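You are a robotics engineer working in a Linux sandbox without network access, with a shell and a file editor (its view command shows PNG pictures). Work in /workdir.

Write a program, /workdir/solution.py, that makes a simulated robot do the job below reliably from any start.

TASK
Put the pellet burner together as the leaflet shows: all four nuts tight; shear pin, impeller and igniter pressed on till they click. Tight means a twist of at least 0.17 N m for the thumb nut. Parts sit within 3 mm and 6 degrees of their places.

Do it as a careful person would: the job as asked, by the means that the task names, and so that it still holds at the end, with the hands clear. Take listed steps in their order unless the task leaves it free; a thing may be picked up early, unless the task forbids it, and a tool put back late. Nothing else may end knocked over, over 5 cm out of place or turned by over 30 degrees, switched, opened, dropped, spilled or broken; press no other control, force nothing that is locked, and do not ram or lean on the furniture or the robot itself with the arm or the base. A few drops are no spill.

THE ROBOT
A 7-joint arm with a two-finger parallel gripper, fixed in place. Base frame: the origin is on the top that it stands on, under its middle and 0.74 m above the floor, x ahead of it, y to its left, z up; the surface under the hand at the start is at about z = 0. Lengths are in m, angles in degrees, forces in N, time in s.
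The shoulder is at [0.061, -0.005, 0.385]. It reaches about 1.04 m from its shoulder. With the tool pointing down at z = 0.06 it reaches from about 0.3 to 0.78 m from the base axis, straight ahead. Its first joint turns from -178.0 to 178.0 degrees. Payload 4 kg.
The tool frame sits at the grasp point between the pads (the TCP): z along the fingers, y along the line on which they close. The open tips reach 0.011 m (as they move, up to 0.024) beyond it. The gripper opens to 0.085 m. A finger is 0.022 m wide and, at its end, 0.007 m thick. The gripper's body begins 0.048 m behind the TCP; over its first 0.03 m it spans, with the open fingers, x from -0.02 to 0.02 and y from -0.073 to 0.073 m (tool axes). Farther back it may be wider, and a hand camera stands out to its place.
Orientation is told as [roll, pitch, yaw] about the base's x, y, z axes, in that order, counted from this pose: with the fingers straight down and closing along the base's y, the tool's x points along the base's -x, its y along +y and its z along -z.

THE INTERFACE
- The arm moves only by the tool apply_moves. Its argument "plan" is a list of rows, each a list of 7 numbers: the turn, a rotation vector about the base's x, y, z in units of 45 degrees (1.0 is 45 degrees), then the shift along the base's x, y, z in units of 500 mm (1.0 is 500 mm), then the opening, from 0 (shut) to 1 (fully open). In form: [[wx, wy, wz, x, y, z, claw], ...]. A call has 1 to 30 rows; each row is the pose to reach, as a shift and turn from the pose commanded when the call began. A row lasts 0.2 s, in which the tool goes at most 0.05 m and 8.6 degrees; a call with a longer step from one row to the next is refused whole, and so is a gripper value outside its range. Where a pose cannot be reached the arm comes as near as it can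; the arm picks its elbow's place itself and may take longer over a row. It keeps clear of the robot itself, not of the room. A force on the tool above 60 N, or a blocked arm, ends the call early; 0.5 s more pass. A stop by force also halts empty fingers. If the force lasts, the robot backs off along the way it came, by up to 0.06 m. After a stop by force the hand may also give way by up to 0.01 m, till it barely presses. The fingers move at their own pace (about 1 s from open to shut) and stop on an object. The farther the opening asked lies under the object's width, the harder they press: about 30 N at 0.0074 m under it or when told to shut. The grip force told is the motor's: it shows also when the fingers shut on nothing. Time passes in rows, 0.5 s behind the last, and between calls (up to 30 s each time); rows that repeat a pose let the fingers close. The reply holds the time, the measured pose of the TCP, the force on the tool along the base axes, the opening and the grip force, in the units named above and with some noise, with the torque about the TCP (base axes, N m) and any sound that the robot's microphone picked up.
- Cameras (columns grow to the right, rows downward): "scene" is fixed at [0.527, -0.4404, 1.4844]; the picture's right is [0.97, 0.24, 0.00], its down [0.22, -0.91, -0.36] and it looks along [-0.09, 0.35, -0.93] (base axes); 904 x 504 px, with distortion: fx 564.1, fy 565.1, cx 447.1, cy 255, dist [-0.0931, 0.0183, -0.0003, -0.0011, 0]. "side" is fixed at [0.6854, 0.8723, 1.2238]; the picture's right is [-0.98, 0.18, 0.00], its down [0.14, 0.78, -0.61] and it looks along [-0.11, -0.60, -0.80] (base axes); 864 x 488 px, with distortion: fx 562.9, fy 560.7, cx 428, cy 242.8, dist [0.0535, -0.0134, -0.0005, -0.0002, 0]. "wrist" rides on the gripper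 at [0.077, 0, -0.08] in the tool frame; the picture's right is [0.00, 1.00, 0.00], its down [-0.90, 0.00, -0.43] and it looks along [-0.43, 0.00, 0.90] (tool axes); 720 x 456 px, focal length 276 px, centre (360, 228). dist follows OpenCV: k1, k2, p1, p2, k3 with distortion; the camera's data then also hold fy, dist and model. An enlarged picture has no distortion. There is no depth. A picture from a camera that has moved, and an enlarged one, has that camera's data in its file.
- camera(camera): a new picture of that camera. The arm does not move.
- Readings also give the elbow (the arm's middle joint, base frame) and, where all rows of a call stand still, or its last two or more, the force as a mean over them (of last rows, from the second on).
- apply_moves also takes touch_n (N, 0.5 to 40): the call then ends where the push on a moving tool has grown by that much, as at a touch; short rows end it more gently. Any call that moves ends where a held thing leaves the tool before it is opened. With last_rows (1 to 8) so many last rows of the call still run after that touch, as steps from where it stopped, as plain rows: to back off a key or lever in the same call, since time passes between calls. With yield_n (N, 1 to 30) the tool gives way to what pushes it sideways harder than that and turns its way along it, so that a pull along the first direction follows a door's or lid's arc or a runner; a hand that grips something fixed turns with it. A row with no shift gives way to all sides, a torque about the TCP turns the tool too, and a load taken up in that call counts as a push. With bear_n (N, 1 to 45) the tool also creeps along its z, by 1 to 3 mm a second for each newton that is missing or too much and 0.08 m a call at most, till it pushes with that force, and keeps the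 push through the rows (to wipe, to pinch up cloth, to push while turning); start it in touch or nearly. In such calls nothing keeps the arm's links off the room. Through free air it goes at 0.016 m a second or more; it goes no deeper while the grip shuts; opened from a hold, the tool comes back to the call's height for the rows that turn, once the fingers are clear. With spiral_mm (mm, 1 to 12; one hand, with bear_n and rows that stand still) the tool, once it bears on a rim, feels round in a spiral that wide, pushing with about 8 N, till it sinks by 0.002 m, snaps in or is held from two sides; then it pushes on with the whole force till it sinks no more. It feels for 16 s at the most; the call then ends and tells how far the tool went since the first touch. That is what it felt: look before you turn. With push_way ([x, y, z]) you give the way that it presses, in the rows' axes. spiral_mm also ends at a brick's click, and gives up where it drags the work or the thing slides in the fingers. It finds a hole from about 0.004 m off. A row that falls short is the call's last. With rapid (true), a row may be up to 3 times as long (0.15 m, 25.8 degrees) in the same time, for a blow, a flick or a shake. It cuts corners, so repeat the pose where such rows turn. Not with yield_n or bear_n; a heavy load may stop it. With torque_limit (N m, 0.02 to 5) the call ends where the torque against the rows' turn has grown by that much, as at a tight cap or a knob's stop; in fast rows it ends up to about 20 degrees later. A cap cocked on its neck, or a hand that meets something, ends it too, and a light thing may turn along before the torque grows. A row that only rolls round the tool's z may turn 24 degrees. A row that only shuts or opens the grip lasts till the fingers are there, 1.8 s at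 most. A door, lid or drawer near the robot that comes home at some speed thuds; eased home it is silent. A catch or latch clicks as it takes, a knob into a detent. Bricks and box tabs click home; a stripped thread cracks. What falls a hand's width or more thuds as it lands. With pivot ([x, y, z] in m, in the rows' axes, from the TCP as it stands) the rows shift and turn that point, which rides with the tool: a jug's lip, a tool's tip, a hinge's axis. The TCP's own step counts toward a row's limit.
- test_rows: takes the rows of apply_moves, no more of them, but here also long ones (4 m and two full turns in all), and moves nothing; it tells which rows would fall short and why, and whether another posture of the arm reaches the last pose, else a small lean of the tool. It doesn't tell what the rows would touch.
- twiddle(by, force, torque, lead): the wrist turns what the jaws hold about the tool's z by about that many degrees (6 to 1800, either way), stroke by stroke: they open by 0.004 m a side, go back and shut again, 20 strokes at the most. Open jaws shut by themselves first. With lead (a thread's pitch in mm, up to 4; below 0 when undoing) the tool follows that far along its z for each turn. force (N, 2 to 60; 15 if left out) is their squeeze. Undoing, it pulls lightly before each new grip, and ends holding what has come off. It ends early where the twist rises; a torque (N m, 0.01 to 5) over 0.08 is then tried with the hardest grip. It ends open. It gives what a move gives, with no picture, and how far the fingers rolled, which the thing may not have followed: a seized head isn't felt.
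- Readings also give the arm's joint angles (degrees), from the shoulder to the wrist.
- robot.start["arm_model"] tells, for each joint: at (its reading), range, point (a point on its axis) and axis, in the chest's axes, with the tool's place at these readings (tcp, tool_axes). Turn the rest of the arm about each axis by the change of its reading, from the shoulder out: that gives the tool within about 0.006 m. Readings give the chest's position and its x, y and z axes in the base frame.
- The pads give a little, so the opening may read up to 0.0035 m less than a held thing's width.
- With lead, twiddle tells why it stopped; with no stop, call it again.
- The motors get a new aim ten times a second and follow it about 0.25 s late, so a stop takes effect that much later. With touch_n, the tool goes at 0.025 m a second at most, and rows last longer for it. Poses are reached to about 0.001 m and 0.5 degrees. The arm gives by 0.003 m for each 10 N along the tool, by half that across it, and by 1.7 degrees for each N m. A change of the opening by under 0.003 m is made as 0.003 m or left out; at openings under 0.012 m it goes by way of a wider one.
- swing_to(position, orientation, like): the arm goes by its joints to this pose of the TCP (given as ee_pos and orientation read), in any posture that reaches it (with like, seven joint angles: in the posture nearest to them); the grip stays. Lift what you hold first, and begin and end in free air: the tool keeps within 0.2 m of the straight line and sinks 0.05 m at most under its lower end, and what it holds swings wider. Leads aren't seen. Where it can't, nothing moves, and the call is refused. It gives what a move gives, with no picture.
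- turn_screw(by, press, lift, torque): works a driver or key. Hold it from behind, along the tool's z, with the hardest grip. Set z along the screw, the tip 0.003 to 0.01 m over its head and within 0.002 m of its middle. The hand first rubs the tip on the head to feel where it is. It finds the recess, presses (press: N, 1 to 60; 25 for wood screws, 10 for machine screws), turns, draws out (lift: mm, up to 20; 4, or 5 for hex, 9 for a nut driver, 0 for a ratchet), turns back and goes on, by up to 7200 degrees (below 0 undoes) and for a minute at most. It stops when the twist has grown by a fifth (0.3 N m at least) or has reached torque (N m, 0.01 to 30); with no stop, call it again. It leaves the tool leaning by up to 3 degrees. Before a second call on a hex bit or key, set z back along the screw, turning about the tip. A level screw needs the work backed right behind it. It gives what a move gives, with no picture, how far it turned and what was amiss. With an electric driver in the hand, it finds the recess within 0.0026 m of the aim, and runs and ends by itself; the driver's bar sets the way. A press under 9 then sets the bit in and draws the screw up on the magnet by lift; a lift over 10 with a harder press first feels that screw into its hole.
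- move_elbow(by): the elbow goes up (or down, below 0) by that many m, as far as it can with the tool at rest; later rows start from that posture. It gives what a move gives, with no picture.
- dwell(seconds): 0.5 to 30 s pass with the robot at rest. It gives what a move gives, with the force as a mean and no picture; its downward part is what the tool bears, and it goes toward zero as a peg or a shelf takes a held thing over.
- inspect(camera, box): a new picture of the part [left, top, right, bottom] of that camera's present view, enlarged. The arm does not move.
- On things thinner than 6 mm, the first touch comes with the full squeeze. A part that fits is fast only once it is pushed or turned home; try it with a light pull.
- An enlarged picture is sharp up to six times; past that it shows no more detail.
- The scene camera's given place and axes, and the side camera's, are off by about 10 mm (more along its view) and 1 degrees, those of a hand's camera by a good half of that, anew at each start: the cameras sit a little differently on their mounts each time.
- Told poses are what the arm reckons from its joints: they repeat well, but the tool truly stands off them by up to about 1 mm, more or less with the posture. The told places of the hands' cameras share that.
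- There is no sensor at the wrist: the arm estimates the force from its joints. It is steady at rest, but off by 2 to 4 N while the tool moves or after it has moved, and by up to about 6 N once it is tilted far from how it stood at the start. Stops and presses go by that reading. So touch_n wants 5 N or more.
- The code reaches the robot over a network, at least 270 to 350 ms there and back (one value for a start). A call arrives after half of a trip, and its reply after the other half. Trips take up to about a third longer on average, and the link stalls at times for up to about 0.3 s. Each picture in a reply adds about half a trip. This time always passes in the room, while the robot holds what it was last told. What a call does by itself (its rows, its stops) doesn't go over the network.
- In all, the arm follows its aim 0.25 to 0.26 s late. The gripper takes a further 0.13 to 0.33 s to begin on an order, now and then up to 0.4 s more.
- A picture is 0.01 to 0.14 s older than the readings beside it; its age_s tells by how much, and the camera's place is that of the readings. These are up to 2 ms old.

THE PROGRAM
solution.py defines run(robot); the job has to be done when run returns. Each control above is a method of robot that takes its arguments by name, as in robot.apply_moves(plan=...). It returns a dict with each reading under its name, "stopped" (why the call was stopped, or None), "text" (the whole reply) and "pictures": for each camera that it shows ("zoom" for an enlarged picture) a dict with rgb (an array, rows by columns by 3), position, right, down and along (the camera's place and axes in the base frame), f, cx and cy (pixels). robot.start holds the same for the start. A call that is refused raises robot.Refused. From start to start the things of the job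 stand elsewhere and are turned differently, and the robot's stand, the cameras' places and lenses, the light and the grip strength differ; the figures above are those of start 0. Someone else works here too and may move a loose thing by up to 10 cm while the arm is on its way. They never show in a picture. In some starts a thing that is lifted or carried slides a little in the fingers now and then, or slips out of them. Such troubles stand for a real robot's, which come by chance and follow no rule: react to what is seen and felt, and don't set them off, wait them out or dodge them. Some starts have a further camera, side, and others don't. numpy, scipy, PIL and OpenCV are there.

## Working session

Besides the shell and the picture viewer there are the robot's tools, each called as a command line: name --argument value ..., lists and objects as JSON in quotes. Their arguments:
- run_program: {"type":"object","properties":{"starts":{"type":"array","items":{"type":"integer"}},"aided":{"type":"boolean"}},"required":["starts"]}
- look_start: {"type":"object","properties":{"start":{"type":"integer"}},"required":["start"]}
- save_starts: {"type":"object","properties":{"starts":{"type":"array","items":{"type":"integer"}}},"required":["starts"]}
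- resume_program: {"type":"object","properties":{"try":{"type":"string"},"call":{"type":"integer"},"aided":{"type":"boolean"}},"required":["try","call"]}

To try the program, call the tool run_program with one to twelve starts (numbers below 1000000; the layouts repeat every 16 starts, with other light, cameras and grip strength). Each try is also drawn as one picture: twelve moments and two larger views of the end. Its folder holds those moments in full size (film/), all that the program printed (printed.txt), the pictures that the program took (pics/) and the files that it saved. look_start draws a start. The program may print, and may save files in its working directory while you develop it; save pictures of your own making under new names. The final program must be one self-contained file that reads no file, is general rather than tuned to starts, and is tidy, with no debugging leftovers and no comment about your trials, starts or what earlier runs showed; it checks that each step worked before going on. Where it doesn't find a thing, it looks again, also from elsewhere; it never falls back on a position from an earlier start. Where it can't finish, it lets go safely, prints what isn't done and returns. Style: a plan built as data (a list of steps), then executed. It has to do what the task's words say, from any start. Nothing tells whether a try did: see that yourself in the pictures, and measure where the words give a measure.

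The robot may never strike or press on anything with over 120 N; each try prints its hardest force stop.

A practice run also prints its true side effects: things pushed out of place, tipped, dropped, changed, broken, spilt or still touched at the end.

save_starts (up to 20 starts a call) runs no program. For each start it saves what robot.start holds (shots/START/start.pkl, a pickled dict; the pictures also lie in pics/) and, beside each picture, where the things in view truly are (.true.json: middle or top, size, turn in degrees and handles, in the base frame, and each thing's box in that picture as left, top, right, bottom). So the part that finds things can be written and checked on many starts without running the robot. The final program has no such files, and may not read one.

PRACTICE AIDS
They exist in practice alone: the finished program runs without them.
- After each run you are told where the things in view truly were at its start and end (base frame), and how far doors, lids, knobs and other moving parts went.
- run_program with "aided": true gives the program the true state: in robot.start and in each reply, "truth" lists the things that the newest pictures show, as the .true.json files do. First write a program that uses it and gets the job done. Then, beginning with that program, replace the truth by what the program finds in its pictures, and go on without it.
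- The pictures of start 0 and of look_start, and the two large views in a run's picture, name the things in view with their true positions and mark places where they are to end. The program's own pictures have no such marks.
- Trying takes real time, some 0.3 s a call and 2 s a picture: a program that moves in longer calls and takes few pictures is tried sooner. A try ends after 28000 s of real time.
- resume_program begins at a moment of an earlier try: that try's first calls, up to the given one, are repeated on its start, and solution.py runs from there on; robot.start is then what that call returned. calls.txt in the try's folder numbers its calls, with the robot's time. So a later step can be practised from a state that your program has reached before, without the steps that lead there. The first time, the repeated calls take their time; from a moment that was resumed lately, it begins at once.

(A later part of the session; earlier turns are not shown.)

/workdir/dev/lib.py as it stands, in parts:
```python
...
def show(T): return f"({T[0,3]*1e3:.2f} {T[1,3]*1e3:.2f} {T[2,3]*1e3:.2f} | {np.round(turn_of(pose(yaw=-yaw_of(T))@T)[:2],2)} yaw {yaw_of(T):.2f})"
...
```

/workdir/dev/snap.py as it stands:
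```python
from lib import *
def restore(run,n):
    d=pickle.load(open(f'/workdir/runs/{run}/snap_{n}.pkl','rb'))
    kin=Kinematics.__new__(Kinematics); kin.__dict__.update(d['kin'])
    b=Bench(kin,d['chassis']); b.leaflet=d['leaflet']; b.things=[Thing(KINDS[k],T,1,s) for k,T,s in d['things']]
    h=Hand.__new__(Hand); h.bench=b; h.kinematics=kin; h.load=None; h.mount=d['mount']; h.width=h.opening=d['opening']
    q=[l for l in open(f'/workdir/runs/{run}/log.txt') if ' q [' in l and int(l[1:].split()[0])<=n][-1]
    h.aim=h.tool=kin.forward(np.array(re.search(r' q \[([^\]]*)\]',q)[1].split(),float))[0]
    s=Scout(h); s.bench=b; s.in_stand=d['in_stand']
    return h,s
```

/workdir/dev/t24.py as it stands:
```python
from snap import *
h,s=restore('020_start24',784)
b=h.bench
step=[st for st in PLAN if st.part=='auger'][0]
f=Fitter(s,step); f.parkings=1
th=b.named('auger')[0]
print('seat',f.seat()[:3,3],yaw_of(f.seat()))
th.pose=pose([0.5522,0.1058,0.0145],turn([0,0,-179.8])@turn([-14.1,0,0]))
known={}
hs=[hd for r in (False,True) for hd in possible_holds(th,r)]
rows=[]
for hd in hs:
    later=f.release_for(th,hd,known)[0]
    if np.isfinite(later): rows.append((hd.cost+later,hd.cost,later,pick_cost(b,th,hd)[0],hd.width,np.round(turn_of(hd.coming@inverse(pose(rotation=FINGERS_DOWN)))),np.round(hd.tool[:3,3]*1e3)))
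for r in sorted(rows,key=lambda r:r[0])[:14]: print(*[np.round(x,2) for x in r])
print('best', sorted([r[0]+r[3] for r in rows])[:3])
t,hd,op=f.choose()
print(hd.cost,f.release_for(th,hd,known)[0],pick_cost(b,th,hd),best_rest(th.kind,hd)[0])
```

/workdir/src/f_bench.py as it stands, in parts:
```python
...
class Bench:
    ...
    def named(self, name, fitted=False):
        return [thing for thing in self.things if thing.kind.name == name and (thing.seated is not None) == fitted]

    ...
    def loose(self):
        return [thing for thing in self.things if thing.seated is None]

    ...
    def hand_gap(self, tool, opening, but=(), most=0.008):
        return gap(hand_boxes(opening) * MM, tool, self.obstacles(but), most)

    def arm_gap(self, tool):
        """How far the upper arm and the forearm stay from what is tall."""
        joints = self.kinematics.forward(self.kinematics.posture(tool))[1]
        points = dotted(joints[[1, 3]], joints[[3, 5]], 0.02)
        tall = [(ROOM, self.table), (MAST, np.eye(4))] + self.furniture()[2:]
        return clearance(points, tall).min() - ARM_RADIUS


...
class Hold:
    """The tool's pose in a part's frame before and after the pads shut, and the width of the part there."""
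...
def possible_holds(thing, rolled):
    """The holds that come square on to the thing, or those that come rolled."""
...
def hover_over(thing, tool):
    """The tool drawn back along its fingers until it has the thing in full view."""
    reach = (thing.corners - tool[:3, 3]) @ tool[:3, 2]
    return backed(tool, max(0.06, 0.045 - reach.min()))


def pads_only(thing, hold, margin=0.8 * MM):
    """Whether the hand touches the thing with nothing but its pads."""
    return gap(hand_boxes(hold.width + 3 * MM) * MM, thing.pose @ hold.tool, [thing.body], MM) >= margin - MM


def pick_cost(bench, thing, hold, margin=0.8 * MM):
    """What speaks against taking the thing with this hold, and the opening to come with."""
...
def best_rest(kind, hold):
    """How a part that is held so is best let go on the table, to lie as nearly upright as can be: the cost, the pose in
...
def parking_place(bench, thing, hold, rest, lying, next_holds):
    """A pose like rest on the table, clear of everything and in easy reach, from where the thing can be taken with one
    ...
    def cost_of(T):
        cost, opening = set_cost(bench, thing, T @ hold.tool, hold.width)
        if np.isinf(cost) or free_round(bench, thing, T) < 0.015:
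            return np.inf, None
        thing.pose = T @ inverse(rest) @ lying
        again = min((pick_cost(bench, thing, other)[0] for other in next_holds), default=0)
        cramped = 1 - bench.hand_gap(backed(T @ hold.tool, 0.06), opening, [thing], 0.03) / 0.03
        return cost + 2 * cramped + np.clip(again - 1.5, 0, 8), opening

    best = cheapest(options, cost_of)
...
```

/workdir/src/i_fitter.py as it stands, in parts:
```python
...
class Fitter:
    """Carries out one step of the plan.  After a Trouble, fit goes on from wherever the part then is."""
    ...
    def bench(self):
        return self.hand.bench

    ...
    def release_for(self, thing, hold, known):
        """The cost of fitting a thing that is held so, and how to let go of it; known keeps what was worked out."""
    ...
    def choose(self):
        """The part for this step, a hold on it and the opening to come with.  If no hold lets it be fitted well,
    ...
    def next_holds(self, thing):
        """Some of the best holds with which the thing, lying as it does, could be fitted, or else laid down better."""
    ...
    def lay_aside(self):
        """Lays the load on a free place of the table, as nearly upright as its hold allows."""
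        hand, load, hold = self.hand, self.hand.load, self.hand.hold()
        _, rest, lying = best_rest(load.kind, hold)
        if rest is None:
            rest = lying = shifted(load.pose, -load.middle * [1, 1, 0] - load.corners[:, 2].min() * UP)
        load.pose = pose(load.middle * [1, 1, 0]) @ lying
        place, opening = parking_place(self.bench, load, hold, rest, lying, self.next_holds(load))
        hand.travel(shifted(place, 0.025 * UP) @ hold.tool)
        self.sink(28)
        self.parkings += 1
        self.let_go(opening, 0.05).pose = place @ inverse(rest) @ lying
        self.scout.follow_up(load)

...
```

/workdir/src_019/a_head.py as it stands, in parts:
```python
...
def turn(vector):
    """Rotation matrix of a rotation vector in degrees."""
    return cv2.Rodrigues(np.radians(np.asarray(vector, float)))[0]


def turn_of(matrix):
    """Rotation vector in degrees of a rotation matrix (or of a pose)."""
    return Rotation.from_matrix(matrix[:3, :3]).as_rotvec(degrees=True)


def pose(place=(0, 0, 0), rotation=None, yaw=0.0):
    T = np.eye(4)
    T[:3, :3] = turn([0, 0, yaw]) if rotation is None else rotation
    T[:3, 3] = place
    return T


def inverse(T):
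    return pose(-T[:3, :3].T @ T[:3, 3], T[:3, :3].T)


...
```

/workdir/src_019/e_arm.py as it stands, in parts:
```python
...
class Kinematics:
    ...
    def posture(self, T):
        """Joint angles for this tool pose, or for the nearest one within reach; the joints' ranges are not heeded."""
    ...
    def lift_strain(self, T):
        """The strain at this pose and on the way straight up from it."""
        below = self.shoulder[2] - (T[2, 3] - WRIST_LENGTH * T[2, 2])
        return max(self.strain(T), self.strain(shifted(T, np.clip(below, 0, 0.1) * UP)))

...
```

```bash
cd /workdir/dev; cat >> t24.py <<'E'
print('---')
def why(th,hd):
    tool=th.pose@hd.coming; hover=hover_over(th,tool)
    return np.round([b.kinematics.lift_strain(tool),b.kinematics.lift_strain(hover),b.arm_gap(tool),pads_only(th,hd),b.hand_gap(tool,hd.width+0.0024,[th])*1e3],2), np.round(b.kinematics.posture(tool))
L=sorted([(hd.cost+f.release_for(th,hd,known)[0],i) for i,hd in enumerate(hs)])[:14]
for c,i in L: print(round(c,2),why(th,hs[i]))
print('roll 0'); th.pose=pose([0.5522,0.1058,0.0145],turn([0,0,-179.8]))
for hd in f.next_holds(th): print(round(hd.cost,2),round(f.release_for(th,hd,known)[0],2),hd.width,np.round(turn_of(hd.coming@inverse(pose(rotation=FINGERS_DOWN)))),pick_cost(b,th,hd))
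E
python t24.py | sed -n '/---/,$p'; grep -h "refit auger" ../runs/01[789]_*/log.txt ../runs/020_*/log.txt | sed 's/.*refit auger/ /' | awk '{print $4,$6,$7,$8}' | tr -d '[]' | awk '{printf "%s/%s ", $1, $2} END {print ""}' | fold -w 200
```

```text
---
2.68 (array([ 0.2 ,  0.05,  0.08,  1.  , -1.12]), array([ -5.,  54.,   0., 115., -63.,  27.,  -3.]))
2.98 (array([ 0.25,  0.05,  0.08,  1.  , -1.37]), array([ -9.,  56.,   0., 114., -65.,  32.,   3.]))
3.4 (array([ 0.28,  0.06,  0.08,  1.  , -3.52]), array([-12.,  58.,   0., 113., -65.,  37.,   7.]))
3.61 (array([ 0.08,  0.08,  0.05,  1.  , -3.32]), array([ -3.,  54.,   0., 109., -44.,  31., -23.]))
3.79 (array([1.05, 0.35, 0.09, 1.  , 4.39]), array([ -7.,  54.,   0., 121., -85.,  27.,  22.]))
3.86 (array([ 0.28,  0.06,  0.08,  1.  , -8.44]), array([-15.,  61.,   0., 111., -65.,  42.,  10.]))
3.91 (array([ 0.06,  0.06,  0.05,  1.  , -8.66]), array([ -6.,  56.,   0., 108., -49.,  35., -15.]))
4.09 (array([0.95, 0.36, 0.09, 1.  , 1.17]), array([-11.,  56.,   0., 119., -83.,  32.,  23.]))
4.19 (array([  inf,  3.86,  0.08,  1.  , -1.12]), array([ -5.,  54.,   0., 115., -63.,  27., 177.]))
4.33 (array([ 0.05,  0.05,  0.05,  1.  , -7.73]), array([-10.,  58.,   0., 107., -52.,  40.,  -9.]))
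4.34 (array([  0.26,   0.07,   0.07,   1.  , -13.13]), array([-18.,  64.,   0., 108., -64.,  47.,  12.]))
4.48 (array([  inf,   inf,  0.08,  1.  , -1.37]), array([  -9.,   56.,    0.,  114.,  -65.,   32., -177.]))
4.51 (array([ 0.83,  0.34,  0.09,  1.  , -0.49]), array([-15.,  59.,   0., 118., -80.,  37.,  24.]))
4.78 (array([ 0.06,  0.04,  0.05,  1.  , -9.24]), array([-13.,  61.,   0., 105., -54.,  44.,  -4.]))
roll 0
1.42 0.67 0.026000000000000002 [ -9.  -6. -68.] (np.float64(3.3367414694406343), 0.031000000000000003)
1.42 2.18 0.026000000000000002 [ -7.  10. 112.] (np.float64(1.0562219730445936), 0.04)
1.62 2.27 0.026000000000000002 [-10.  15. 111.] (inf, None)
1.62 0.77 0.026000000000000002 [-13.  -9. -68.] (inf, None)
1.83 2.51 0.026000000000000002 [-13.  20. 111.] (inf, None)
1.83 0.98 0.026000000000000002 [-18. -12. -67.] (inf, None)
2.04 2.8 0.026000000000000002 [-16.  24. 110.] (inf, None)
2.04 1.23 0.026000000000000002 [-22. -15. -67.] (inf, None)
2.18 5.14 0.012 [ 39.  -0. 176.] (inf, None)
2.25 1.51 0.026000000000000002 [-26. -18. -66.] (inf, None)
2.25 3.12 0.026000000000000002 [-20.  29. 109.] (inf, None)
2.3 3.38 0.012 [ 39.  -0. 176.] (inf, None)
20.4/1.7 21.8/2.4 21.2/-0.7 18.9/14.6 13.8/1.2 20.7/0.7 20.9/0.2 21.2/-0.6 12.0/1.8 14.3/-14.9 15.3/-11.8 14.9/-14.2 15.3/-11.4 14.9/-13.8 14.9/-14.4 15.1/-11.8 14.7/-14.1 15.2/-11.5 15.0/-14.1 15.0/-
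11.5 15.1/-14. 15.2/-11.8 14.3/14.9 14.3/14. 21.4/-15.4 21.6/-13.2 79.3/6.2 79.8/-0.2 25.7/0.8 20.3/-0.2 14.0/13.3 14.4/-0.1 25.0/0.7 19.4/13.5 18.9/15.1 19.3/12.3 19.2/13. 18.8/12.4 19.0/13.3 18.9/12
.3 18.8/12.3 18.9/11.2 14.2/1. 14.4/0.4 175.4/1.4 11.5/-172.8 14.1/105.4 13.8/105.5 14.4/165.3 14.2/164.2 14.5/15.5 14.4/15.7 21.5/0.5 21.5/-0.6 14.2/-0.6 14.3/0.3 21.7/-13.6 21.4/-15.6 14.2/-14.8 13.
8/-15.2 14.2/14. 14.1/13.9 20.9/-1.6 20.9/-1.1 20.9/-0.8 20.9/-0.9 21.5/-0.8 20.8/-1.8 21.1/-0.6 20.1/-1.2 20.9/0.1 20.2/-1.6 20.4/1.3 25.2/0.4 25.5/0.1 19.3/13.9 18.7/13.1 20.9/0.4 11.7/0.4 11.4/1.8 
11.6/2. 14.5/-14.1 14.5/-13.2 14.3/-14.1 14.6/-13.4 14.4/-13.5 14.4/-13.1 14.4/-13.4 14.3/-13.5 14.5/-13.9 14.0/-14.7 13.8/-14.9 13.7/-15.7 21.4/0.8 20.1/1.4 20.3/-2.4 25.1/0.1 18.2/13.7 18.8/12.5 14.
9/1.5 14.7/-0.3 13.7/12.5 13.9/15. 20.8/0.5 20.7/-0.4 
```

```bash
cd /workdir; dev/ed.sh <<'E'
sub('src/f_bench.py', """        again = min((pick_cost(bench, thing, other)[0] for other in next_holds), default=0)
""", """        again = np.clip(np.sort([pick_cost(bench, thing, other)[0] for other in next_holds] or [0])[:3] - 1.5, 0, 8)
""")
sub('src/f_bench.py', """        return cost + 2 * cramped + np.clip(again - 1.5, 0, 8), opening
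""", """        return cost + 2 * cramped + 0.75 * again[0] + 0.25 * again[-1], opening
""")
sub('src/i_fitter.py', """        self.parkings += 1
""", """        self.parkings += 1
        self.bench.failures.append(hand.aim)
""")
E
cd dev; cat > t24b.py <<'E'
from snap import *
h,s=restore('020_start24',784)
b=h.bench
f=Fitter(s,[st for st in PLAN if st.part=='auger'][0])
th=b.named('auger')[0]
for k in range(3):
    t0=time.process_time()
    t,hd,op=f.choose()
    print('hold',round(hd.cost,2),'fit',f.release_for(th,hd,{})[0], 'cpu',round(time.process_time()-t0))
    if np.isfinite(f.release_for(th,hd,{})[0]): break
    hold=Hold(None,hd.tool,hd.width); t0=time.process_time()
    _,rest,lying=best_rest(th.kind,hold); th.pose=pose(th.middle*[1,1,0])@lying
    place,op=parking_place(b,th,hold,rest,lying,f.next_holds(th))
    print('park',show(place),'cpu',round(time.process_time()-t0)); b.failures.append(place@hold.tool); f.parkings+=1
    th.pose=place@inverse(rest)@lying@pose(rotation=turn([-14,0,0]))
E
python t24b.py; cat plan.py | head -60
```

```text
hold 1.5 fit inf cpu 10
park (601.12 239.07 14.77 | [0. 0.] yaw -120.00) cpu 3
hold 1.38 fit inf cpu 4
park (460.05 98.02 14.68 | [0. 0.] yaw 30.00) cpu 3
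hold 2.0 fit 0.6734060676003143 cpu 2
from lib import *
from det import NAMES
NAMES=dict(NAMES,**{'igniter rod':'igniter','shear pin':'pin'})
CAL=pickle.load(open('/workdir/dev/cal.pkl','rb')); DET={r[0]:r for r in pickle.load(open('/workdir/dev/det.pkl','rb'))}
class FakeHand: pass
def world(k):
    st=pickle.load(open(f'/workdir/shots/{k}/start.pkl','rb'))
    kin=Kinematics(st); b=Bench(kin,CAL[k][0])
    b.leaflet=DET[k][1] if k in DET else b.chassis@at_mm(0,220,-60)
    for t in truth(k):
        if t['name'] not in NAMES: continue
        K=KINDS[NAMES[t['name']]]; T=pose(yaw=t['yaw']); T=shifted(T,t['centre']-apply(T,K.model.middle))
        if K.name not in('auger','pin','igniter'): T[2,3]=0
        if any(o.kind is K and apart(o.pose,T)<0.01 for o in b.things): continue
        b.things.append(Thing(K,T))
    ig=b.named('igniter')[0].pose
    b.things.append(Thing(KINDS['stand'],ig@inverse(IN_STAND['igniter'])))
    if k in DET:
        c=[(s,T) for s,n,T,v in DET[k][2] if n=='rest']
        if c: b.things.append(Thing(KINDS['rest'],max(c,key=lambda x:x[0])[1]))
    b.things.append(Thing(KINDS['mug'],b.chassis@at_mm(-525,350,-60)))
    h=FakeHand(); h.bench=b; h.kinematics=kin; h.hand=h
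    return b,h
def desc(h): 
    return f"t{tool_tilt(h.tool):.0f}"+("P" if abs(h.width-0.026)<1e-4 else "")+(f"r{angle_between(h.tool,h.coming):.0f}" if angle_between(h.tool,h.coming)>1 else '')
def do(b,f):
    s=''; step=f.step
    for _ in range(5):
        c=f.choose()
        if c is None:
            th=b.named(step.part)[0]
            try: tool,shift=best_push(b,th)
            except Trouble: return s+'NONE',None
            th.pose=shifted(th.pose,shift-0.006*unit(shift)); s+='PUSH>'; continue
        th,h,op=c
        c,rel=f.release_for(th,h,{})
        s+=desc(h)+(f"o{(op-h.width)*500:.0f}" if op-h.width<0.013 else '')
        if rel: 
            th.pose=f.seat()@rel.turn
            if step.part=='nut':
                th.pose=shifted(th.pose,6*MM*UP)
                try: st=best_stroke(b,th); s+=f"s{15*(len(st)-1)}l{tool_tilt(st[0]):.0f}"
                except Trouble: s+='NOSTROKE'
                th.pose=shifted(th.pose,-6*MM*UP)
            th.seated=inverse(b.chassis)@th.pose
            return s+(f"d{rel.drop}" if rel.drop else '')+(f"c{c:.0f}" if c>1.5 else ''),th
        _,rest,lying=best_rest(th.kind,h); th.pose=pose(th.middle*[1,1,0])@lying
        place,_=parking_place(b,th,h,rest,lying,f.next_holds(th)); th.pose=place@inverse(rest)@lying; s+=f'>PARK{tilt_of(rest):.0f}/{tilt_of(lying):.0f}>'; f.parkings+=1
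    return s+'LOOP',None
def one(k,prep=None):
    b,h=world(k); out=[]; t0=time.time()
    for step in PLAN:
        f=Fitter(h,step)
        if not b.named(step.part): continue
        if prep: prep(b,step)
        s,th=do(b,f)
        if th is None and b.named(step.part):
            th=b.named(step.part)[0]; th.pose=f.seat(); th.seated=inverse(b.chassis)@th.pose
        out.append(step.part[:3]+':'+s)
    return f"{k} {time.time()-t0:.0f}s "+' '.join(out)
```

```bash
cd /workdir/dev; cat > t24c.py <<'E'
from snap import *
h,s=restore('020_start24',784)
b=h.bench
f=Fitter(s,[st for st in PLAN if st.part=='auger'][0])
th=b.named('auger')[0]; known={}
for t in b.loose(): print(t.kind.name,np.round(t.middle*1e3))
def why(th,hd):
    tool=th.pose@hd.coming; hover=hover_over(th,tool)
    return np.round([b.kinematics.lift_strain(tool),b.kinematics.lift_strain(hover),b.arm_gap(tool),pads_only(th,hd),b.hand_gap(tool,hd.width+0.0024,[th])*1e3],2), np.round(b.kinematics.posture(tool)), pick_cost(b,th,hd)[0]
for roll in (0,-14,14):
    print('roll',roll)
    th.pose=pose([0.60112,0.23907,0.01477],turn([0,0,-120])@turn([roll,0,0]))
    hs=[hd for r in (False,True) for hd in possible_holds(th,r)]
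    L=sorted([(hd.cost+f.release_for(th,hd,known)[0],i) for i,hd in enumerate(hs)])[:10]
    for c,i in L: print(round(c,2),hs[i].width,np.round(turn_of(hs[i].coming@inverse(pose(rotation=FINGERS_DOWN)))),why(th,hs[i]))
E
python t24c.py
```

```text
rest [412. -91.   5.]
spreader [ 212. -624.   23.]
cover [436. 194.  23.]
stand [ 164. -490.   28.]
igniter [ 163. -470.   46.]
pin [ 164. -510.   54.]
funnel [ 374. -286.   23.]
impeller [191. 290.  11.]
mug [596. 393.  51.]
auger [364. -56.  15.]
roll 0
2.09 0.026000000000000002 [ -9.  -6. -68.] (array([0.04, 0.04, 0.03, 1.  , 8.  ]), array([ 13.,  60.,   0.,  82.,  -9.,  46., -14.]), np.float64(1.2558205242223874))
2.39 0.026000000000000002 [-13.  -9. -68.] (array([0.03, 0.03, 0.01, 1.  , 2.15]), array([ 11.,  62.,   0.,  76., -12.,  54., -11.]), inf)
2.82 0.026000000000000002 [-18. -12. -67.] (array([  0.02,   0.02,  -0.01,   1.  , -22.7 ]), array([ 10.,  66.,   0.,  70., -14.,  61.,  -9.]), inf)
3.07 0.026000000000000002 [ -4.  -9. -67.] (array([0.06, 0.06, 0.03, 1.  , 8.  ]), array([ 16.,  61.,   0.,  78.,  -2.,  50., -22.]), inf)
3.23 0.026000000000000002 [-14.  -2. -68.] (array([0.02, 0.02, 0.01, 1.  , 8.  ]), array([ 10.,  59.,   0.,  84., -18.,  44.,  -5.]), inf)
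3.27 0.026000000000000002 [-22. -15. -67.] (array([  0.02,   0.02,  -0.04,   1.  , -49.03]), array([  8.,  69.,   0.,  63., -16.,  69.,  -7.]), inf)
3.35 0.026000000000000002 [ -8. -12. -67.] (array([0.05, 0.05, 0.01, 1.  , 0.38]), array([ 14.,  64.,   0.,  73.,  -6.,  57., -18.]), inf)
3.52 0.026000000000000002 [-18.  -5. -68.] (array([0.01, 0.01, 0.02, 1.  , 3.51]), array([  8.,  62.,   0.,  79., -19.,  51.,  -3.]), inf)
3.6 0.026000000000000002 [ -7.  10. 112.] (array([4.24, 2.85, 0.03, 1.  , 8.  ]), array([ 13.,  60.,   0.,  82.,  -9.,  46., 166.]), np.float64(4.237012230659501))
3.76 0.026000000000000002 [-12. -15. -66.] (array([  0.04,   0.04,  -0.02,   1.  , -26.81]), array([ 13.,  66.,   0.,  67.,  -9.,  64., -15.]), inf)
roll -14
2.67 0.026000000000000002 [ -9.  -6. -68.] (array([  0.02,   0.02,  -0.03,   1.  , -43.39]), array([  8.,  68.,   0.,  65., -16.,  67.,  -7.]), inf)
2.98 0.026000000000000002 [-13.  -9. -68.] (array([  0.02,   0.02,  -0.05,   1.  , -68.74]), array([  7.,  72.,   0.,  58., -17.,  75.,  -6.]), inf)
3.4 0.026000000000000002 [-18. -12. -67.] (array([  0.02,   0.02,  -0.08,   1.  , -92.71]), array([  5.,  76.,   0.,  50., -19.,  83.,  -6.]), inf)
3.61 0.026000000000000002 [ -4.  -9. -67.] (array([  0.03,   0.03,  -0.04,   1.  , -47.44]), array([ 11.,  69.,   0.,  62., -10.,  70., -13.]), inf)
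3.79 0.026000000000000002 [-14.  -2. -68.] (array([  0.01,   0.01,  -0.02,   1.  , -37.79]), array([  5.,  68.,   0.,  68., -22.,  65.,  -2.]), inf)
3.86 0.026000000000000002 [-22. -15. -67.] (array([   0.02,    1.12,   -0.1 ,    1.  , -115.11]), array([  4.,  81.,   0.,  41., -21.,  91.,  -6.]), inf)
3.91 0.026000000000000002 [ -8. -12. -67.] (array([  0.03,   0.03,  -0.06,   1.  , -72.82]), array([ 10.,  73.,   0.,  55., -12.,  77., -11.]), inf)
4.09 0.026000000000000002 [-18.  -5. -68.] (array([  0.01,   0.01,  -0.05,   1.  , -62.84]), array([  4.,  72.,   0.,  61., -23.,  73.,  -2.]), inf)
4.18 0.026000000000000002 [ -7.  10. 112.] (array([   inf,    inf,  -0.03,   1.  , -43.39]), array([  8.,  68.,   0.,  65., -16.,  67., 173.]), inf)
4.32 0.026000000000000002 [-12. -15. -66.] (array([  0.03,   0.08,  -0.08,   1.  , -96.92]), array([  8.,  77.,   0.,  46., -14.,  86., -10.]), inf)
roll 14
1.81 0.026000000000000002 [-13.  -9. -68.] (array([0.06, 0.06, 0.05, 1.  , 8.  ]), array([ 17.,  56.,   0.,  90.,  -1.,  34., -24.]), np.float64(0.06068512249104321))
1.84 0.026000000000000002 [ -9.  -6. -68.] (array([0.08, 0.08, 0.07, 1.  , 8.  ]), array([ 20.,  55.,   0.,  95.,   7.,  28., -33.]), np.float64(0.08353202597723187))
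2.23 0.026000000000000002 [-18. -12. -67.] (array([0.05, 0.05, 0.04, 1.  , 8.  ]), array([ 15.,  58.,   0.,  86.,  -6.,  41., -18.]), np.float64(0.046209735074498))
2.69 0.026000000000000002 [-22. -15. -67.] (array([0.04, 0.04, 0.03, 1.  , 8.  ]), array([ 13.,  60.,   0.,  80., -10.,  48., -14.]), inf)
2.92 0.026000000000000002 [-14.  -2. -68.] (array([0.05, 0.05, 0.05, 1.  , 8.  ]), array([ 16.,  54.,   0.,  98.,  -7.,  23., -18.]), inf)
3.01 0.026000000000000002 [ -8. -12. -67.] (array([0.09, 0.08, 0.08, 1.  , 8.  ]), array([ 21.,  58.,   0.,  87.,   7.,  39., -34.]), inf)
3.02 0.026000000000000002 [ -4.  -9. -67.] (array([0.11, 0.11, 0.09, 1.  , 8.  ]), array([ 23.,  57.,   0.,  91.,  15.,  34., -44.]), inf)
3.04 0.026000000000000002 [-18.  -5. -68.] (array([0.03, 0.03, 0.03, 1.  , 8.  ]), array([ 14.,  56.,   0.,  93., -13.,  30., -11.]), inf)
3.17 0.026000000000000002 [-26. -18. -66.] (array([ 0.03,  0.03,  0.01,  1.  , -1.35]), array([ 11.,  63.,   0.,  75., -13.,  55., -10.]), inf)
3.26 0.026000000000000002 [-12. -15. -66.] (array([0.07, 0.07, 0.05, 1.  , 8.  ]), array([ 18.,  59.,   0.,  82.,   1.,  45., -27.]), inf)
```

```bash
cd /workdir; cat src/a_head.py src/h_scout.py
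```

```text
"""Assembles the pellet burner as its leaflet shows.

Every part is found by fitting an edge model to wrist-camera pictures, picked up, measured again in the
fingers, lined up with its seat and set down by touch.  Lengths are in m (models in mm), angles in degrees.
"""
import contextlib
import functools
import itertools
from dataclasses import dataclass

import cv2
import numpy as np
from scipy.optimize import least_squares
from scipy.spatial import ConvexHull
from scipy.spatial.transform import Rotation

MM = 0.001
UP = np.array([0.0, 0.0, 1.0])


# ---------------------------------------------------------------- poses

def unit(v):
    v = np.asarray(v, float)
    return v / np.maximum(np.linalg.norm(v, axis=-1, keepdims=True), 1e-12)


def turn(vector):
    """Rotation matrix of a rotation vector in degrees."""
    return cv2.Rodrigues(np.radians(np.asarray(vector, float)))[0]


def turn_of(matrix):
    """Rotation vector in degrees of a rotation matrix (or of a pose)."""
    return Rotation.from_matrix(matrix[:3, :3]).as_rotvec(degrees=True)


def pose(place=(0, 0, 0), rotation=None, yaw=0.0):
    T = np.eye(4)
    T[:3, :3] = turn([0, 0, yaw]) if rotation is None else rotation
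    T[:3, 3] = place
    return T


def inverse(T):
    return pose(-T[:3, :3].T @ T[:3, 3], T[:3, :3].T)


def apply(T, points):
    return np.asarray(points, float) @ T[:3, :3].T + T[:3, 3]


def shifted(T, by):
    return pose(T[:3, 3] + by, T[:3, :3])


def turned(T, vector, about):
    return pose(about, turn(vector)) @ shifted(T, -about)


def yaw_of(T):
    return np.degrees(np.arctan2(T[1, 0], T[0, 0]))


def tilt_of(T):
    return np.degrees(np.arccos(np.clip(T[2, 2], -1, 1)))


def wrap(angle, period=360.0):
    return (angle + period / 2) % period - period / 2


def heading(angle):
    return np.array([np.cos(np.radians(angle)), np.sin(np.radians(angle)), 0.0])


def apart(A, B):
    """Distance between the origins of two poses."""
    return float(np.linalg.norm(A[:3, 3] - B[:3, 3]))


def angle_between(A, B):
    return float(np.linalg.norm(turn_of(B @ inverse(A))))


# ---------------------------------------------------------------- looking

SURE, LIKELY, POSSIBLE = 0.8, 0.62, 0.3      # scores of a match
SCENERY = ('rest', 'mug')                    # things that only have to be kept clear of


def overlap(one, other):
    """Whether two things would take up the same room."""
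    if np.linalg.norm(one.middle - other.middle) > one.kind.model.radius + other.kind.model.radius:
        return False
    if {one.kind.name, other.kind.name} in ({'auger', 'rest'}, {'stand', 'pin'}, {'stand', 'igniter'}):
        return False
    if other.seated is not None:
        return (clearance(0.4 * one.middle + 0.6 * one.corners, [other.body]) < 0).mean() > 0.25
    outlines = [cv2.convexHull(np.float32(thing.corners[:, :2] / MM)) for thing in (one, other)]
    return cv2.intersectConvexConvex(*outlines)[0] > 0.3 * min(map(cv2.contourArea, outlines))


def variants(kind, T):
    """The turns that a thing may have which was found at pose T: one on its side is easily mistaken end for end."""
    centre = apply(T, np.array(kind.balance or (0, 0, 0)) * MM)
    if kind.rolls:
        return [turned(T @ pose(rotation=turn([roll, 0, 0])), yaw * UP, centre) for roll in range(0, 360, 45) for yaw in range(-9, 10, 3)]
    yaws = range(0, 360, 6) if 20 < tilt_of(T) < 160 else (0, -4, 4, -8, 8) if kind.period else (0,)
    return [turned(T, yaw * UP, centre) for yaw in yaws]


def screwed(kind, T):
    """All poses of the auger on the line of pose T, either way round, but for a shift along it."""
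    centre = pose(np.array(kind.balance) * MM)
    return [T @ centre @ pose(rotation=turn([roll, 0, 0])) @ pose(yaw=flip) @ inverse(centre)
            for flip in (0, 180) for roll in range(0, 360, 10)]


def by_label(fan, T, view, others):
    """The fan's faces differ only by the blue label on the upper one.  Of the poses that look like T, this is the one
    nearest to its present pose that has the label on the side where the view shows it."""
    def facing(T):
        return unit(view.eye - apply(T, fan.kind.model.middle)) @ T[:3, 2]

    def blueness(points):
        uv = view.project(points)
        return np.median(sample(view.log, uv[:, :1], uv[:, 1:])[:, 0] @ [-1, 0, 1])

    poses = [T @ flip @ alike for flip in (np.eye(4), pose(25 * MM * UP, turn([180, 0, 0]))) for alike in fan.kind.alike]
    front = max(poses, key=facing)
    hub, frame = (apply(front, np.c_[circle(r), np.full(24, 25)] * MM) for r in (5, 28.5))
    if facing(front) > 0.25 and view.sees(hub, others).all():
        poses = [T for T in poses if (facing(T) > 0) == (blueness(hub) > blueness(frame) + 0.25)]
    return min(poses, key=lambda T: angle_between(T, fan.pose))


class Scout:
    """Finds the chassis and the things round it, and keeps their poses true."""

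    def __init__(self, hand):
        self.hand, self.kinematics = hand, hand.kinematics
        self.bench, self.leads, self.stations = None, [], []
        self.in_stand, self.handled = set(IN_STAND), set()

    def station(self, bearing, radius, lean, height=0.48):
        return hand_pose(self.kinematics.shoulder * [1, 1, 0] + radius * heading(bearing) + height * UP, bearing, lean)

    def set_up(self):
        """Finds the chassis, and from several pictures of it how the camera sits on its mount."""
        hand, first = self.hand, self.kinematics.bearing(self.hand.tool[:3, 3])
        inward = -35 if first > 0 else 35
        for T in [self.station(first + k * inward, *spot) for spot in ((0.36, 16), (0.46, 25.5)) for k in (0, 1, 2)]:
            hand.swing(T)
            hand.go([T])
            view = hand.look()
            chassis, score = find_chassis(view)
            if score > 0.48:
                self.bench = hand.bench = Bench(self.kinematics, pose([*chassis[:2, 3], DECK * MM], yaw=yaw_of(chassis)))
                if self.calibrate([view]):
                    return
        raise Trouble('the chassis was not found')

    def calibrate(self, views):
        hand, guess = self.hand, self.bench.chassis
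        bearing = self.kinematics.bearing(guess[:3, 3])
        fits = [fit_chassis(views[0], guess, 0.028)]
        for side, height in ((-100, 0.27), (0, 0.2), (100, 0.22), (50, 0.3), (-50, 0.22), (0, 0.32)):
            hand.travel(self.kinematics.within_reach(hand_pose([*guess[:2, 3], height], bearing + side)))
            view = hand.look()
            T = fit_chassis(view, guess, 0.028)
            hit, seen = match(CHASSIS, T, [view])
            if hit > 0.5 and seen > 0.55:
                views, fits = views + [view], fits + [T]
            if len(views) == 4:
                chassis, hand.mount = calibrate(views, fits)
                self.bench = hand.bench = Bench(self.kinematics, chassis)
                return True
        return False

    def missing(self):
        counts = {kind: kind.count - sum(thing.kind is kind for thing in self.bench.things) for kind in KINDS.values()}
        return [kind for kind, count in counts.items() if count > 0 and kind.name not in self.in_stand]

    def model_of(self, kind):
        return filled_stand(self.in_stand) if kind.name == 'stand' else kind.model

    def shown_from(self, T, spots):
        camera = Camera(T @ WRIST_CAMERA, self.hand.mount, FULL_OPENING)
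        near = np.linalg.norm((spots - camera.eye)[:, :2], axis=1) < 0.42
        return near & camera.inside(camera.project(spots), 25) & camera.sees(spots, self.bench.furniture())

    def next_stations(self):
        """Places to look from, not used lately, that together show the whole table and above all what was seen least."""
        spots, options = self.bench.open_spots(0.04), []
        slants = [(25.5, 0.48), (10, 0.48)] + [(10, 0.34), (-10, 0.34), (-25, 0.25)] * bool(self.stations)
        for bearing, radius, slant in itertools.product(range(-120, 121, 10), (0.3, 0.42, 0.55), slants):
            T = self.station(bearing, radius, *slant)
            fresh = all(apart(T, used) > 0.1 for used in self.stations[-10:])
            at_ease = np.isfinite(self.kinematics.strain(T)) and self.kinematics.posture(T)[1] > -12
            if fresh and at_ease and self.hand.room(T) >= TRAVEL_ROOM:
                options.append((T, self.shown_from(T, spots)))
        chosen, worth = [], 0.4 ** sum((self.shown_from(T, spots) for T in self.stations[-10:]), np.zeros(len(spots)))
        least = worth.sum() / 60
        while options and len(chosen) < 5:
            T, shown = max(options, key=lambda option: worth[option[1]].sum())
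            if worth[shown].sum() < least:
                break
            chosen.append(T)
            worth[shown] = 0
        self.stations += chosen
        return sorted(chosen, key=lambda T: self.kinematics.bearing(T[:3, 3]))

    def note_leads(self, view, centre, reach, anyhow=False):
        """Notes where in the view, within reach of centre, each missing thing may lie.  One that has been handled may
        have fallen, and is also looked for on its side and on the chassis; with anyhow, all are."""
        bench, others = self.bench, self.bench.bodies()
        table = bench.spots(0.004)
        table = table[view.inside(view.project(table), 5)]
        table = table[~mask_at(view.covered(others + [view.fingers]), view.project(table + 0.015 * UP))]
        if len(table) < 100:
            return
        masks = colour_masks(view, table[::len(table) // 500 + 1])
        for kind in self.missing():
            spots, fallen = [table], anyhow or kind.name in self.handled
            for perches in map(bench.perches, (0, 0.012, 0.025, 0.04, 0.055) if fallen and kind.grips else ()):
                spots.append(perches[view.sees(perches + 0.008 * UP, others)])
            spots = np.vstack(spots)
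            spots = spots[np.linalg.norm((spots - centre)[:, :2], axis=1) < reach]
            for rest in [shifted(kind.rests[0], 3 * MM * UP)] if kind.rolls else kind.rests if fallen else kind.rests[:1]:
                found = search(kind, self.model_of(kind), rest, view, masks, spots, others)
                self.leads += [Thing(kind, T, score - tilt_of(rest) / 2000) for score, T in found if score > POSSIBLE]

    def follow_leads(self):
        """Takes the best leads for true; a doubtful one only after a closer look, an unusual one after two."""
        leads, self.leads, refuted = sorted(self.leads, key=lambda lead: -lead.score), [], []
        for lead in leads:
            doubts = [other for other in refuted if other.kind is lead.kind]
            if lead.kind not in self.missing() or any(overlap(lead, other) for other in self.bench.things + doubts):
                continue
            if lead.stands and lead.score >= (LIKELY if lead.kind.name in SCENERY else SURE):
                self.admit(lead)
            elif len(doubts) < 4 and lead.kind.name not in SCENERY:
                rivals = [other for other in leads if other.kind is lead.kind and overlap(lead, other)]
                rivals = {(round(tilt_of(other.pose) / 20), round(other.middle[2] / 0.02)): other for other in rivals[::-1]}
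                thing = self.visit([lead, *(other for other in rivals.values() if other is not lead)])
                if thing and (thing.stands or self.visit([thing], 1)):
                    self.admit(thing)
                else:
                    refuted.append(lead)

    def admit(self, thing):
        self.bench.things.append(thing)
        if thing.kind.name == 'stand':
            self.bench.things += [Thing(KINDS[name], thing.pose @ IN_STAND[name]) for name in sorted(self.in_stand)]

    def visit(self, guesses, attempt=0):
        """Has a close look at a place; gives the one of these things that is there, if any is."""
        self.hand.travel(self.hand.viewpoint(guesses[0].middle, 0.26, guesses[0].corners, attempt))
        view = self.hand.look(guesses[0].corners, 0.02)
        best = max(guesses, key=lambda thing: self.refit(thing, view, 8 * MM))
        return best if best.score > LIKELY else None

    def resting_poses(self, thing, eye):
        """The poses, near its present one and on the same line of sight, in which a thing can lie at rest."""
        if thing.kind.name in self.in_stand:
            yield thing.pose
        elif not thing.kind.rolls:
            on_chassis = CHASSIS.distance((apply(inverse(self.bench.chassis), thing.middle) * [1, 1, 0])[None])[0] <= MM
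            for rest in thing.kind.rests:
                up = max((thing.pose[:3, :3] @ (rest @ alike)[2, :3] for alike in thing.kind.alike), key=lambda up: up[2])
                angle, sight = np.degrees(np.arccos(min(up[2], 1))), thing.middle - eye
                if angle < 30:
                    T = turned(thing.pose, angle * unit(np.cross(up, UP)), thing.middle)
                    yield shifted(T, sight * (on_chassis * DECK * MM - apply(T, thing.kind.model.wire)[:, 2].min()) / sight[2])

    def best_fit(self, kind, guesses, shifts, stray, view, others):
        """The best (score, pose) that comes of the guesses, each moved by one of the shifts."""
        model, trials, fits = self.model_of(kind), [], []
        for T in guesses:
            scores = scan(model, T, shifts, view, 1.2 * MM, model.radius / 20, others)
            trials.append((scores.max(), shifted(T, shifts[scores.argmax()])))
        for _, T in sorted(trials, key=lambda trial: -trial[0])[:len(trials) // 8 + 1][:8]:
            T = refine(model, T, [view], stray, (3, 2, 1.5, 1, 1), others, turn(yaw_of(T) * UP))
            hit, seen = match(model, T, [view], others)
            sunk = max(0.0, -2 - apply(T, model.wire)[:, 2].min() / MM)
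            fits.append((hit / kind.usual * min(1, seen / 0.5) - sunk / 12, T))
        return max(fits, key=lambda fit: fit[0])

    def fit_near(self, thing, view, reach):
        """The best (score, pose) of a lying thing within reach of its present pose."""
        kind, shifts = thing.kind, grid(reach, reach, 0, step=1.5 * MM)
        others = self.bench.furniture() if kind.name == 'stand' else self.bench.bodies([thing])
        resting, free = spread(3, 3, 0.4, 0.4, 0.4, 4), spread(3, 3, 2, 4 + 8 * kind.rolls, 4, 4)
        fits = [self.best_fit(kind, variants(kind, T), shifts, resting, view, others) for T in self.resting_poses(thing, view.eye)]
        score, T = max(fits, key=lambda fit: fit[0], default=(-np.inf, None))
        if score < SURE and kind.grips:
            fit = self.best_fit(kind, variants(kind, thing.pose), shifts, free, view, others)
            score, T = fit if fit[0] > score + 0.1 else (score, T)
        if kind.rolls:
            along = grid(0.04, 0, 0, step=0.5 * MM) @ T[:3, :3].T
            score, T = max((score, T), self.best_fit(kind, screwed(kind, T), along, free, view, others), key=lambda fit: fit[0])
        return score, T

    def refit(self, thing, view, reach):
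        """Fits a lying thing anew within about reach of its pose, and tells how well it matches."""
        score, T = self.fit_near(thing, view, reach)
        if score < SURE:
            score, T = max((score, T), self.fit_near(thing, view, 2 * reach), key=lambda fit: fit[0])
        if not thing.kind.period:
            T = T @ pose(yaw=turn_of(inverse(T) @ thing.pose)[2])
        if score > LIKELY:
            thing.pose = by_label(thing, T, view, self.bench.bodies([thing])) if thing.kind.name == 'fan' else T
        thing.score = score
        return score

    def needed(self):
        return [kind for kind in self.missing() if kind.name not in SCENERY]

    def survey(self):
        """Looks over the whole table, from new places each time, until all parts are found or it has done so thrice."""
        for attempt in range(3):
            views = []
            for T in self.next_stations():
                with contextlib.suppress(Trouble):
                    self.hand.travel(T)
                    views.append(self.hand.panorama())
            if self.bench.leaflet is None and views:
                self.bench.leaflet = find_leaflet(self.bench.chassis, views)
            while views:
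                self.note_leads(views[-1], views.pop().eye, 0.55, anyhow=attempt == 2)
            self.follow_leads()
            if not self.needed():
                return

    def forget(self, thing):
        """Gives a thing up for lost, with the stand and all in it if it is one of these."""
        names = self.in_stand | {'stand'}
        lost = [other for other in self.bench.things if other.kind.name in names] if thing.kind.name in names else [thing]
        self.bench.things = [other for other in self.bench.things if other not in lost]

    def look_round(self, place):
        """Finds anew what is missing or has been moved: round this place first, then everywhere."""
        place, spots = place * [1, 1, 0], self.bench.open_spots(0.02)
        spots = unseen = np.vstack([place, spots[np.linalg.norm(spots - place, axis=1) < 0.15]])
        for attempt in range(3):
            self.hand.travel(self.hand.viewpoint(place, 0.36, unseen if len(unseen) > 3 else spots, attempt))
            view = self.hand.panorama()
            unseen = unseen[~view.sees(unseen, self.bench.furniture())]
            for thing in self.bench.loose():
                near = np.linalg.norm((thing.middle - place)[:2]) < 0.22 and thing.kind.name not in self.in_stand
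                shown = view.sees(thing.corners, self.bench.bodies([thing])).mean() > 0.8
                if near and shown and self.refit(thing, view, 4 * MM) < LIKELY:
                    self.forget(thing)
            self.note_leads(view, place, 0.3)
            self.leads += [Thing(KINDS[name], stand.pose @ T, POSSIBLE)
                           for stand in self.bench.named('stand') for name, T in IN_STAND.items()]
            self.follow_leads()
            if not self.needed():
                return
        self.survey()

    def find_again(self, thing):
        name = thing.kind.name
        if name in self.in_stand:
            self.in_stand.remove(name)
            if not self.visit(self.bench.named('stand')):
                self.in_stand.add(name)
        self.forget(thing)
        self.look_round(thing.middle)

    def follow_up(self, thing):
        """Finds out from here how a thing lies that has just been let go or pushed, and looks for it if it is gone."""
        if self.refit(thing, self.hand.look(thing.corners, 0.02), 12 * MM) < LIKELY:
            self.find_again(thing)
```

```bash
cd /workdir; awk 'length > 130 {print FILENAME": "FNR": "length}' src/*.py; sed -n 100,177p src/c_parts.py; cat src/d_w_search.py
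```

```text
src/g_hand.py: 49: 132
src/h_scout.py: 23: 138
src/h_scout.py: 210: 131
src/i_fitter.py: 86: 131

def cover_model():
    return Model([box(-62.1, 62.1, -24.4, 24.4, 36.4, 39.3, 'red', 't'), box(-62.1, 62.1, -24.4, -21.5, 0, 39.2, 'red', 'fs'),
                  box(-62.1, 62.1, 21.5, 24.4, 0, 39.2, 'red', 'fs'), box(-50.1, -18.3, -15.9, 15.9, 39.3, 46.8, show='st'),
                  line(square(13.2, -34.2), 46.8)])


def spreader_model():
    return Model([cylinder(26.2, 0, 8.5, show='fs'), cylinder(31.2, 8.5, 11.6), cylinder(27.4, 31.8, 42.1, colour='steel', n=32),
                  cylinder(27, 42.1, 46, colour='steel', show='', top=8), cylinder(20, 11.6, 31.8, show='')])


def funnel_model():
    return Model([loft(square(10.8), 0, square(12.2), 9, show='f'), loft(square(14.2), 9, square(26), 32, show=''),
                  box(-26.1, 26.1, -26.1, 26.1, 32, 46.1, 'grey', 'ft'), line(square(24), 46.1)])


def block_model():
    return Model([box(-39.9, 39.9, -20.1, 20.1, 0, 56, 'wood')])


def rest_model():
    """The low wooden rest of the auger."""
    return Model([box(-85.5, 85.5, -22.5, 22.5, 0, 6, 'wood', 't'), box(-78.5, -56.5, -22.5, 22.5, 6, 14, 'wood', 't')])


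def mug_model():
    return Model([cylinder(38.5, 0, 94, colour='yellow'), line(circle(35), 94)])


def leaflet_model():
    sheet = box(-210, 210, 0, 299, -2, 0, show='t').moved(pose([0, 0, 6 * MM], turn([60, 0, 0])))
    return Model([sheet, box(-210, 210, 0, 190, 0, 6, show=''), box(-210, 210, 140, 190, 6, 235, show='')])


def base_model():
    """The robot's own foot, plate, column and mast."""
    return Model([cylinder(122, 0, 69), box(-127, 122, -131, 217, 69, 103), cylinder(55, 103, 430, 60, 0, n=12),
                  cylinder(52, 103, 120, -55, 168, n=12), cylinder(38, 120, 900, -55, 168, n=12)])


def room_model():
    """The table that the chassis is screwed to, and the wall behind it."""
    return Model([box(-650, 650, -425, 450, -300, 0), box(-1200, 1200, 450, 900, 0, 1500)])


def at_mm(x, y, z):
    return pose(np.array([x, y, z]) * MM)


IN_STAND = {'igniter': at_mm(-20, 0, 8), 'pin': at_mm(20, 0, 38)}
CHASSIS, LEAFLET, BASE, ROOM = chassis_model(), leaflet_model(), base_model(), room_model()
MAST, MUG_HANDLE = Model([cylinder(58, 120, 1100, -55, 168, n=12)]), Model([cylinder(72, 15, 85, n=12)])


def hand_boxes(opening):
    """Boxes (x0, x1, y0, y1, z0, z1; mm in the tool frame) round the hand and wrist at this opening (m)."""
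    half, tip = opening / MM / 2, tip_reach(opening) / MM
    knuckle = 57 + 0.39 * half
    finger = [(-11, 11, half, half + 7.5, tip - 20, tip), (-11, 11, half, half + 13, tip - 38, tip - 20),
              (-14, 14, half + 3, half + 24, tip - 48, tip - 38), (-20, 20, half + 2, half + 31, tip - 62, tip - 48),
              (-20, 20, 0, knuckle, -95, min(tip - 62, -48))]
    mirrored = [(x0, x1, -y1, -y0, z0, z1) for x0, x1, y0, y1, z0, z1 in finger]
    body = [(-40, 40, -42, 42, -142, -68), (-47, 47, -47, 47, -355, -142), (30, 108, -24, 24, -122, -68),
            (-64, -30, -28, 28, -135, -68), (30, 88, -52, 52, -180, -135)]
    return np.array(finger + mirrored + body)


def tip_reach(opening):
    """How far the finger tips stand beyond the tool point at this opening."""
    return (np.sqrt(57.15 ** 2 - (opening / MM / 2 - 4.9) ** 2) - 32.4) * MM


@functools.cache
def finger_model(opening):
    return Model([box(*b, show='') for b in hand_boxes(opening)[[0, 1, 2, 3, 5, 6, 7, 8]]])


# ---------------------------------------------------------------- finding things on the table

HUES = {'table': (0, 0), 'grey': (-0.145, 0.13), 'yellow': (0, -0.46), 'red': (0.8, 0.06), 'blue': (-0.57, 0.53),
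        'wood': (0.12, -0.16)}


def colour_masks(view, table):
    """A mask for each colour name, in which glare counts too; table holds points that mostly show the bare table."""
    smooth = cv2.GaussianBlur(np.log(view.rgb.astype(np.float32) + 12), (0, 0), 1.5)
    uv = view.project(table)
    smooth -= np.median(sample(smooth, uv[:, :1], uv[:, 1:])[:, 0], 0)
    light, hue = smooth[..., 1], smooth[..., ::2] - smooth[..., 1:2]
    nearest = np.argmin([np.linalg.norm(hue - np.float32(value), axis=2) for value in HUES.values()], 0)
    masks = {name: nearest == k for k, name in enumerate(HUES)}
    masks['grey'] |= masks['table'] & (np.abs(light) > 0.9)
    masks['dark'], masks['white'] = masks['grey'] & (light < -0.3), masks['grey'] & (light > 0.1)
    masks['steel'] = masks['grey'] & (light > -0.8)
    masks['orange'] = masks['red'] | masks['yellow'] | masks['wood']
    glare = cv2.dilate(np.uint8(view.rgb[..., :2].min(2) > 245), np.ones((3, 3), np.uint8)) > 0
    return {name: mask | glare for name, mask in masks.items()}


def mask_at(mask, uv):
    column, row = np.clip(uv, 0, np.array(mask.shape[::-1]) - 1).astype(int).T
    return mask[row, column]


def colour_match(model, T, view, masks, others):
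    """The share of the model's coloured faces that has the right colour in the view."""
    eye = apply(inverse(T), view.eye)
    points = model.low + (model.high - model.low) * np.random.default_rng(0).random((400, 3))
    entry = model.entry(eye, points)
    shown = np.isfinite(entry.min(1)) & view.sees(apply(T, points), others)
    colours = np.array([solid.colour or '' for solid in model.solids])[entry.argmin(1)][shown]
    uv = view.project(apply(T, points[shown]))
    right = sum(mask_at(masks[colour], uv[colours == colour]).sum() for colour in set(colours) - {''})
    return right / max((colours != '').sum(), 1)


def search(kind, model, rest, view, masks, spots, others):
    """Likely poses, with their scores, of a part that lies like rest with its middle over one of the spots."""
    middle = apply(rest, model.middle)
    grown = cv2.morphologyEx(np.uint8(masks[kind.colour]), cv2.MORPH_OPEN, np.ones((3, 3), np.uint8))
    grown = cv2.morphologyEx(grown, cv2.MORPH_CLOSE, np.ones((35, 35), np.uint8))
    grown = cv2.dilate(grown, np.ones((7 + 6 * (tilt_of(rest) > 1),) * 2, np.uint8)) > 0
    spots = spots[mask_at(grown, view.project(spots + middle[2] * UP))]
    cells = np.unique(np.floor(spots / [0.08, 0.08, 0.05]), axis=0, return_inverse=True)[1]
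    yaws = np.arange(0, max(kind.period, 1) if abs(rest[2, 2]) > 0.99 else 360, min(15, 0.42 / model.radius))
    trials = []
    for cell in set(cells):
        here = spots[cells == cell]
        centre, best = here.mean(0), []
        for yaw in yaws:
            T = pose(centre, yaw=yaw) @ shifted(rest, -middle * [1, 1, 0])
            scores = scan(model, T, here - centre, view, 1.6 * MM, model.radius / 10)
            best.append((scores.max(), shifted(T, here[scores.argmax()] - centre)))
        trials += sorted(best, key=lambda trial: -trial[0])[:3]
    found = []
    for _, T in sorted(trials, key=lambda trial: -trial[0])[:6 + 3 * kind.count]:
        perched = apply(T, model.wire)[:, 2].min() > DECK * MM / 2
        T = refine(model, T, [view], spread(5, 5, *((4, 4, 4) if perched else (1, 0.5, 0.5)), 8), (4, 3, 2, 2), others)
        hit, seen = match(model, T, [view], others)
        found.append((hit / kind.usual * min(1, seen / 0.75) * colour_match(model, T, view, masks, others) ** 0.5, T))
    return found


def find_leaflet(chassis, views):
    """It stands behind the fan's side of the chassis and faces it."""
    shifts = grid(0.25, 0.07, 0, step=0.005) @ chassis[:3, :3].T
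    sheet, trials = apply(chassis @ at_mm(0, 240, -DECK), LEAFLET.wire), []
    views = sorted(views, key=lambda view: -view.sees(sheet, [(BASE, np.eye(4))]).sum())[:2]
    for yaw in range(-12, 13, 2):
        T = chassis @ at_mm(0, 240, -DECK) @ pose(yaw=yaw)
        scores = sum(scan(LEAFLET, T, shifts, view, 3 * MM, 8 * MM) for view in views)
        trials.append((scores.max(), shifted(T, shifts[scores.argmax()])))
    T = max(trials, key=lambda trial: trial[0])[1]
    return refine(LEAFLET, T, views, spread(10, 10, 0.1, 0.01, 0.01, 3), (8, 6, 4, 3))
```

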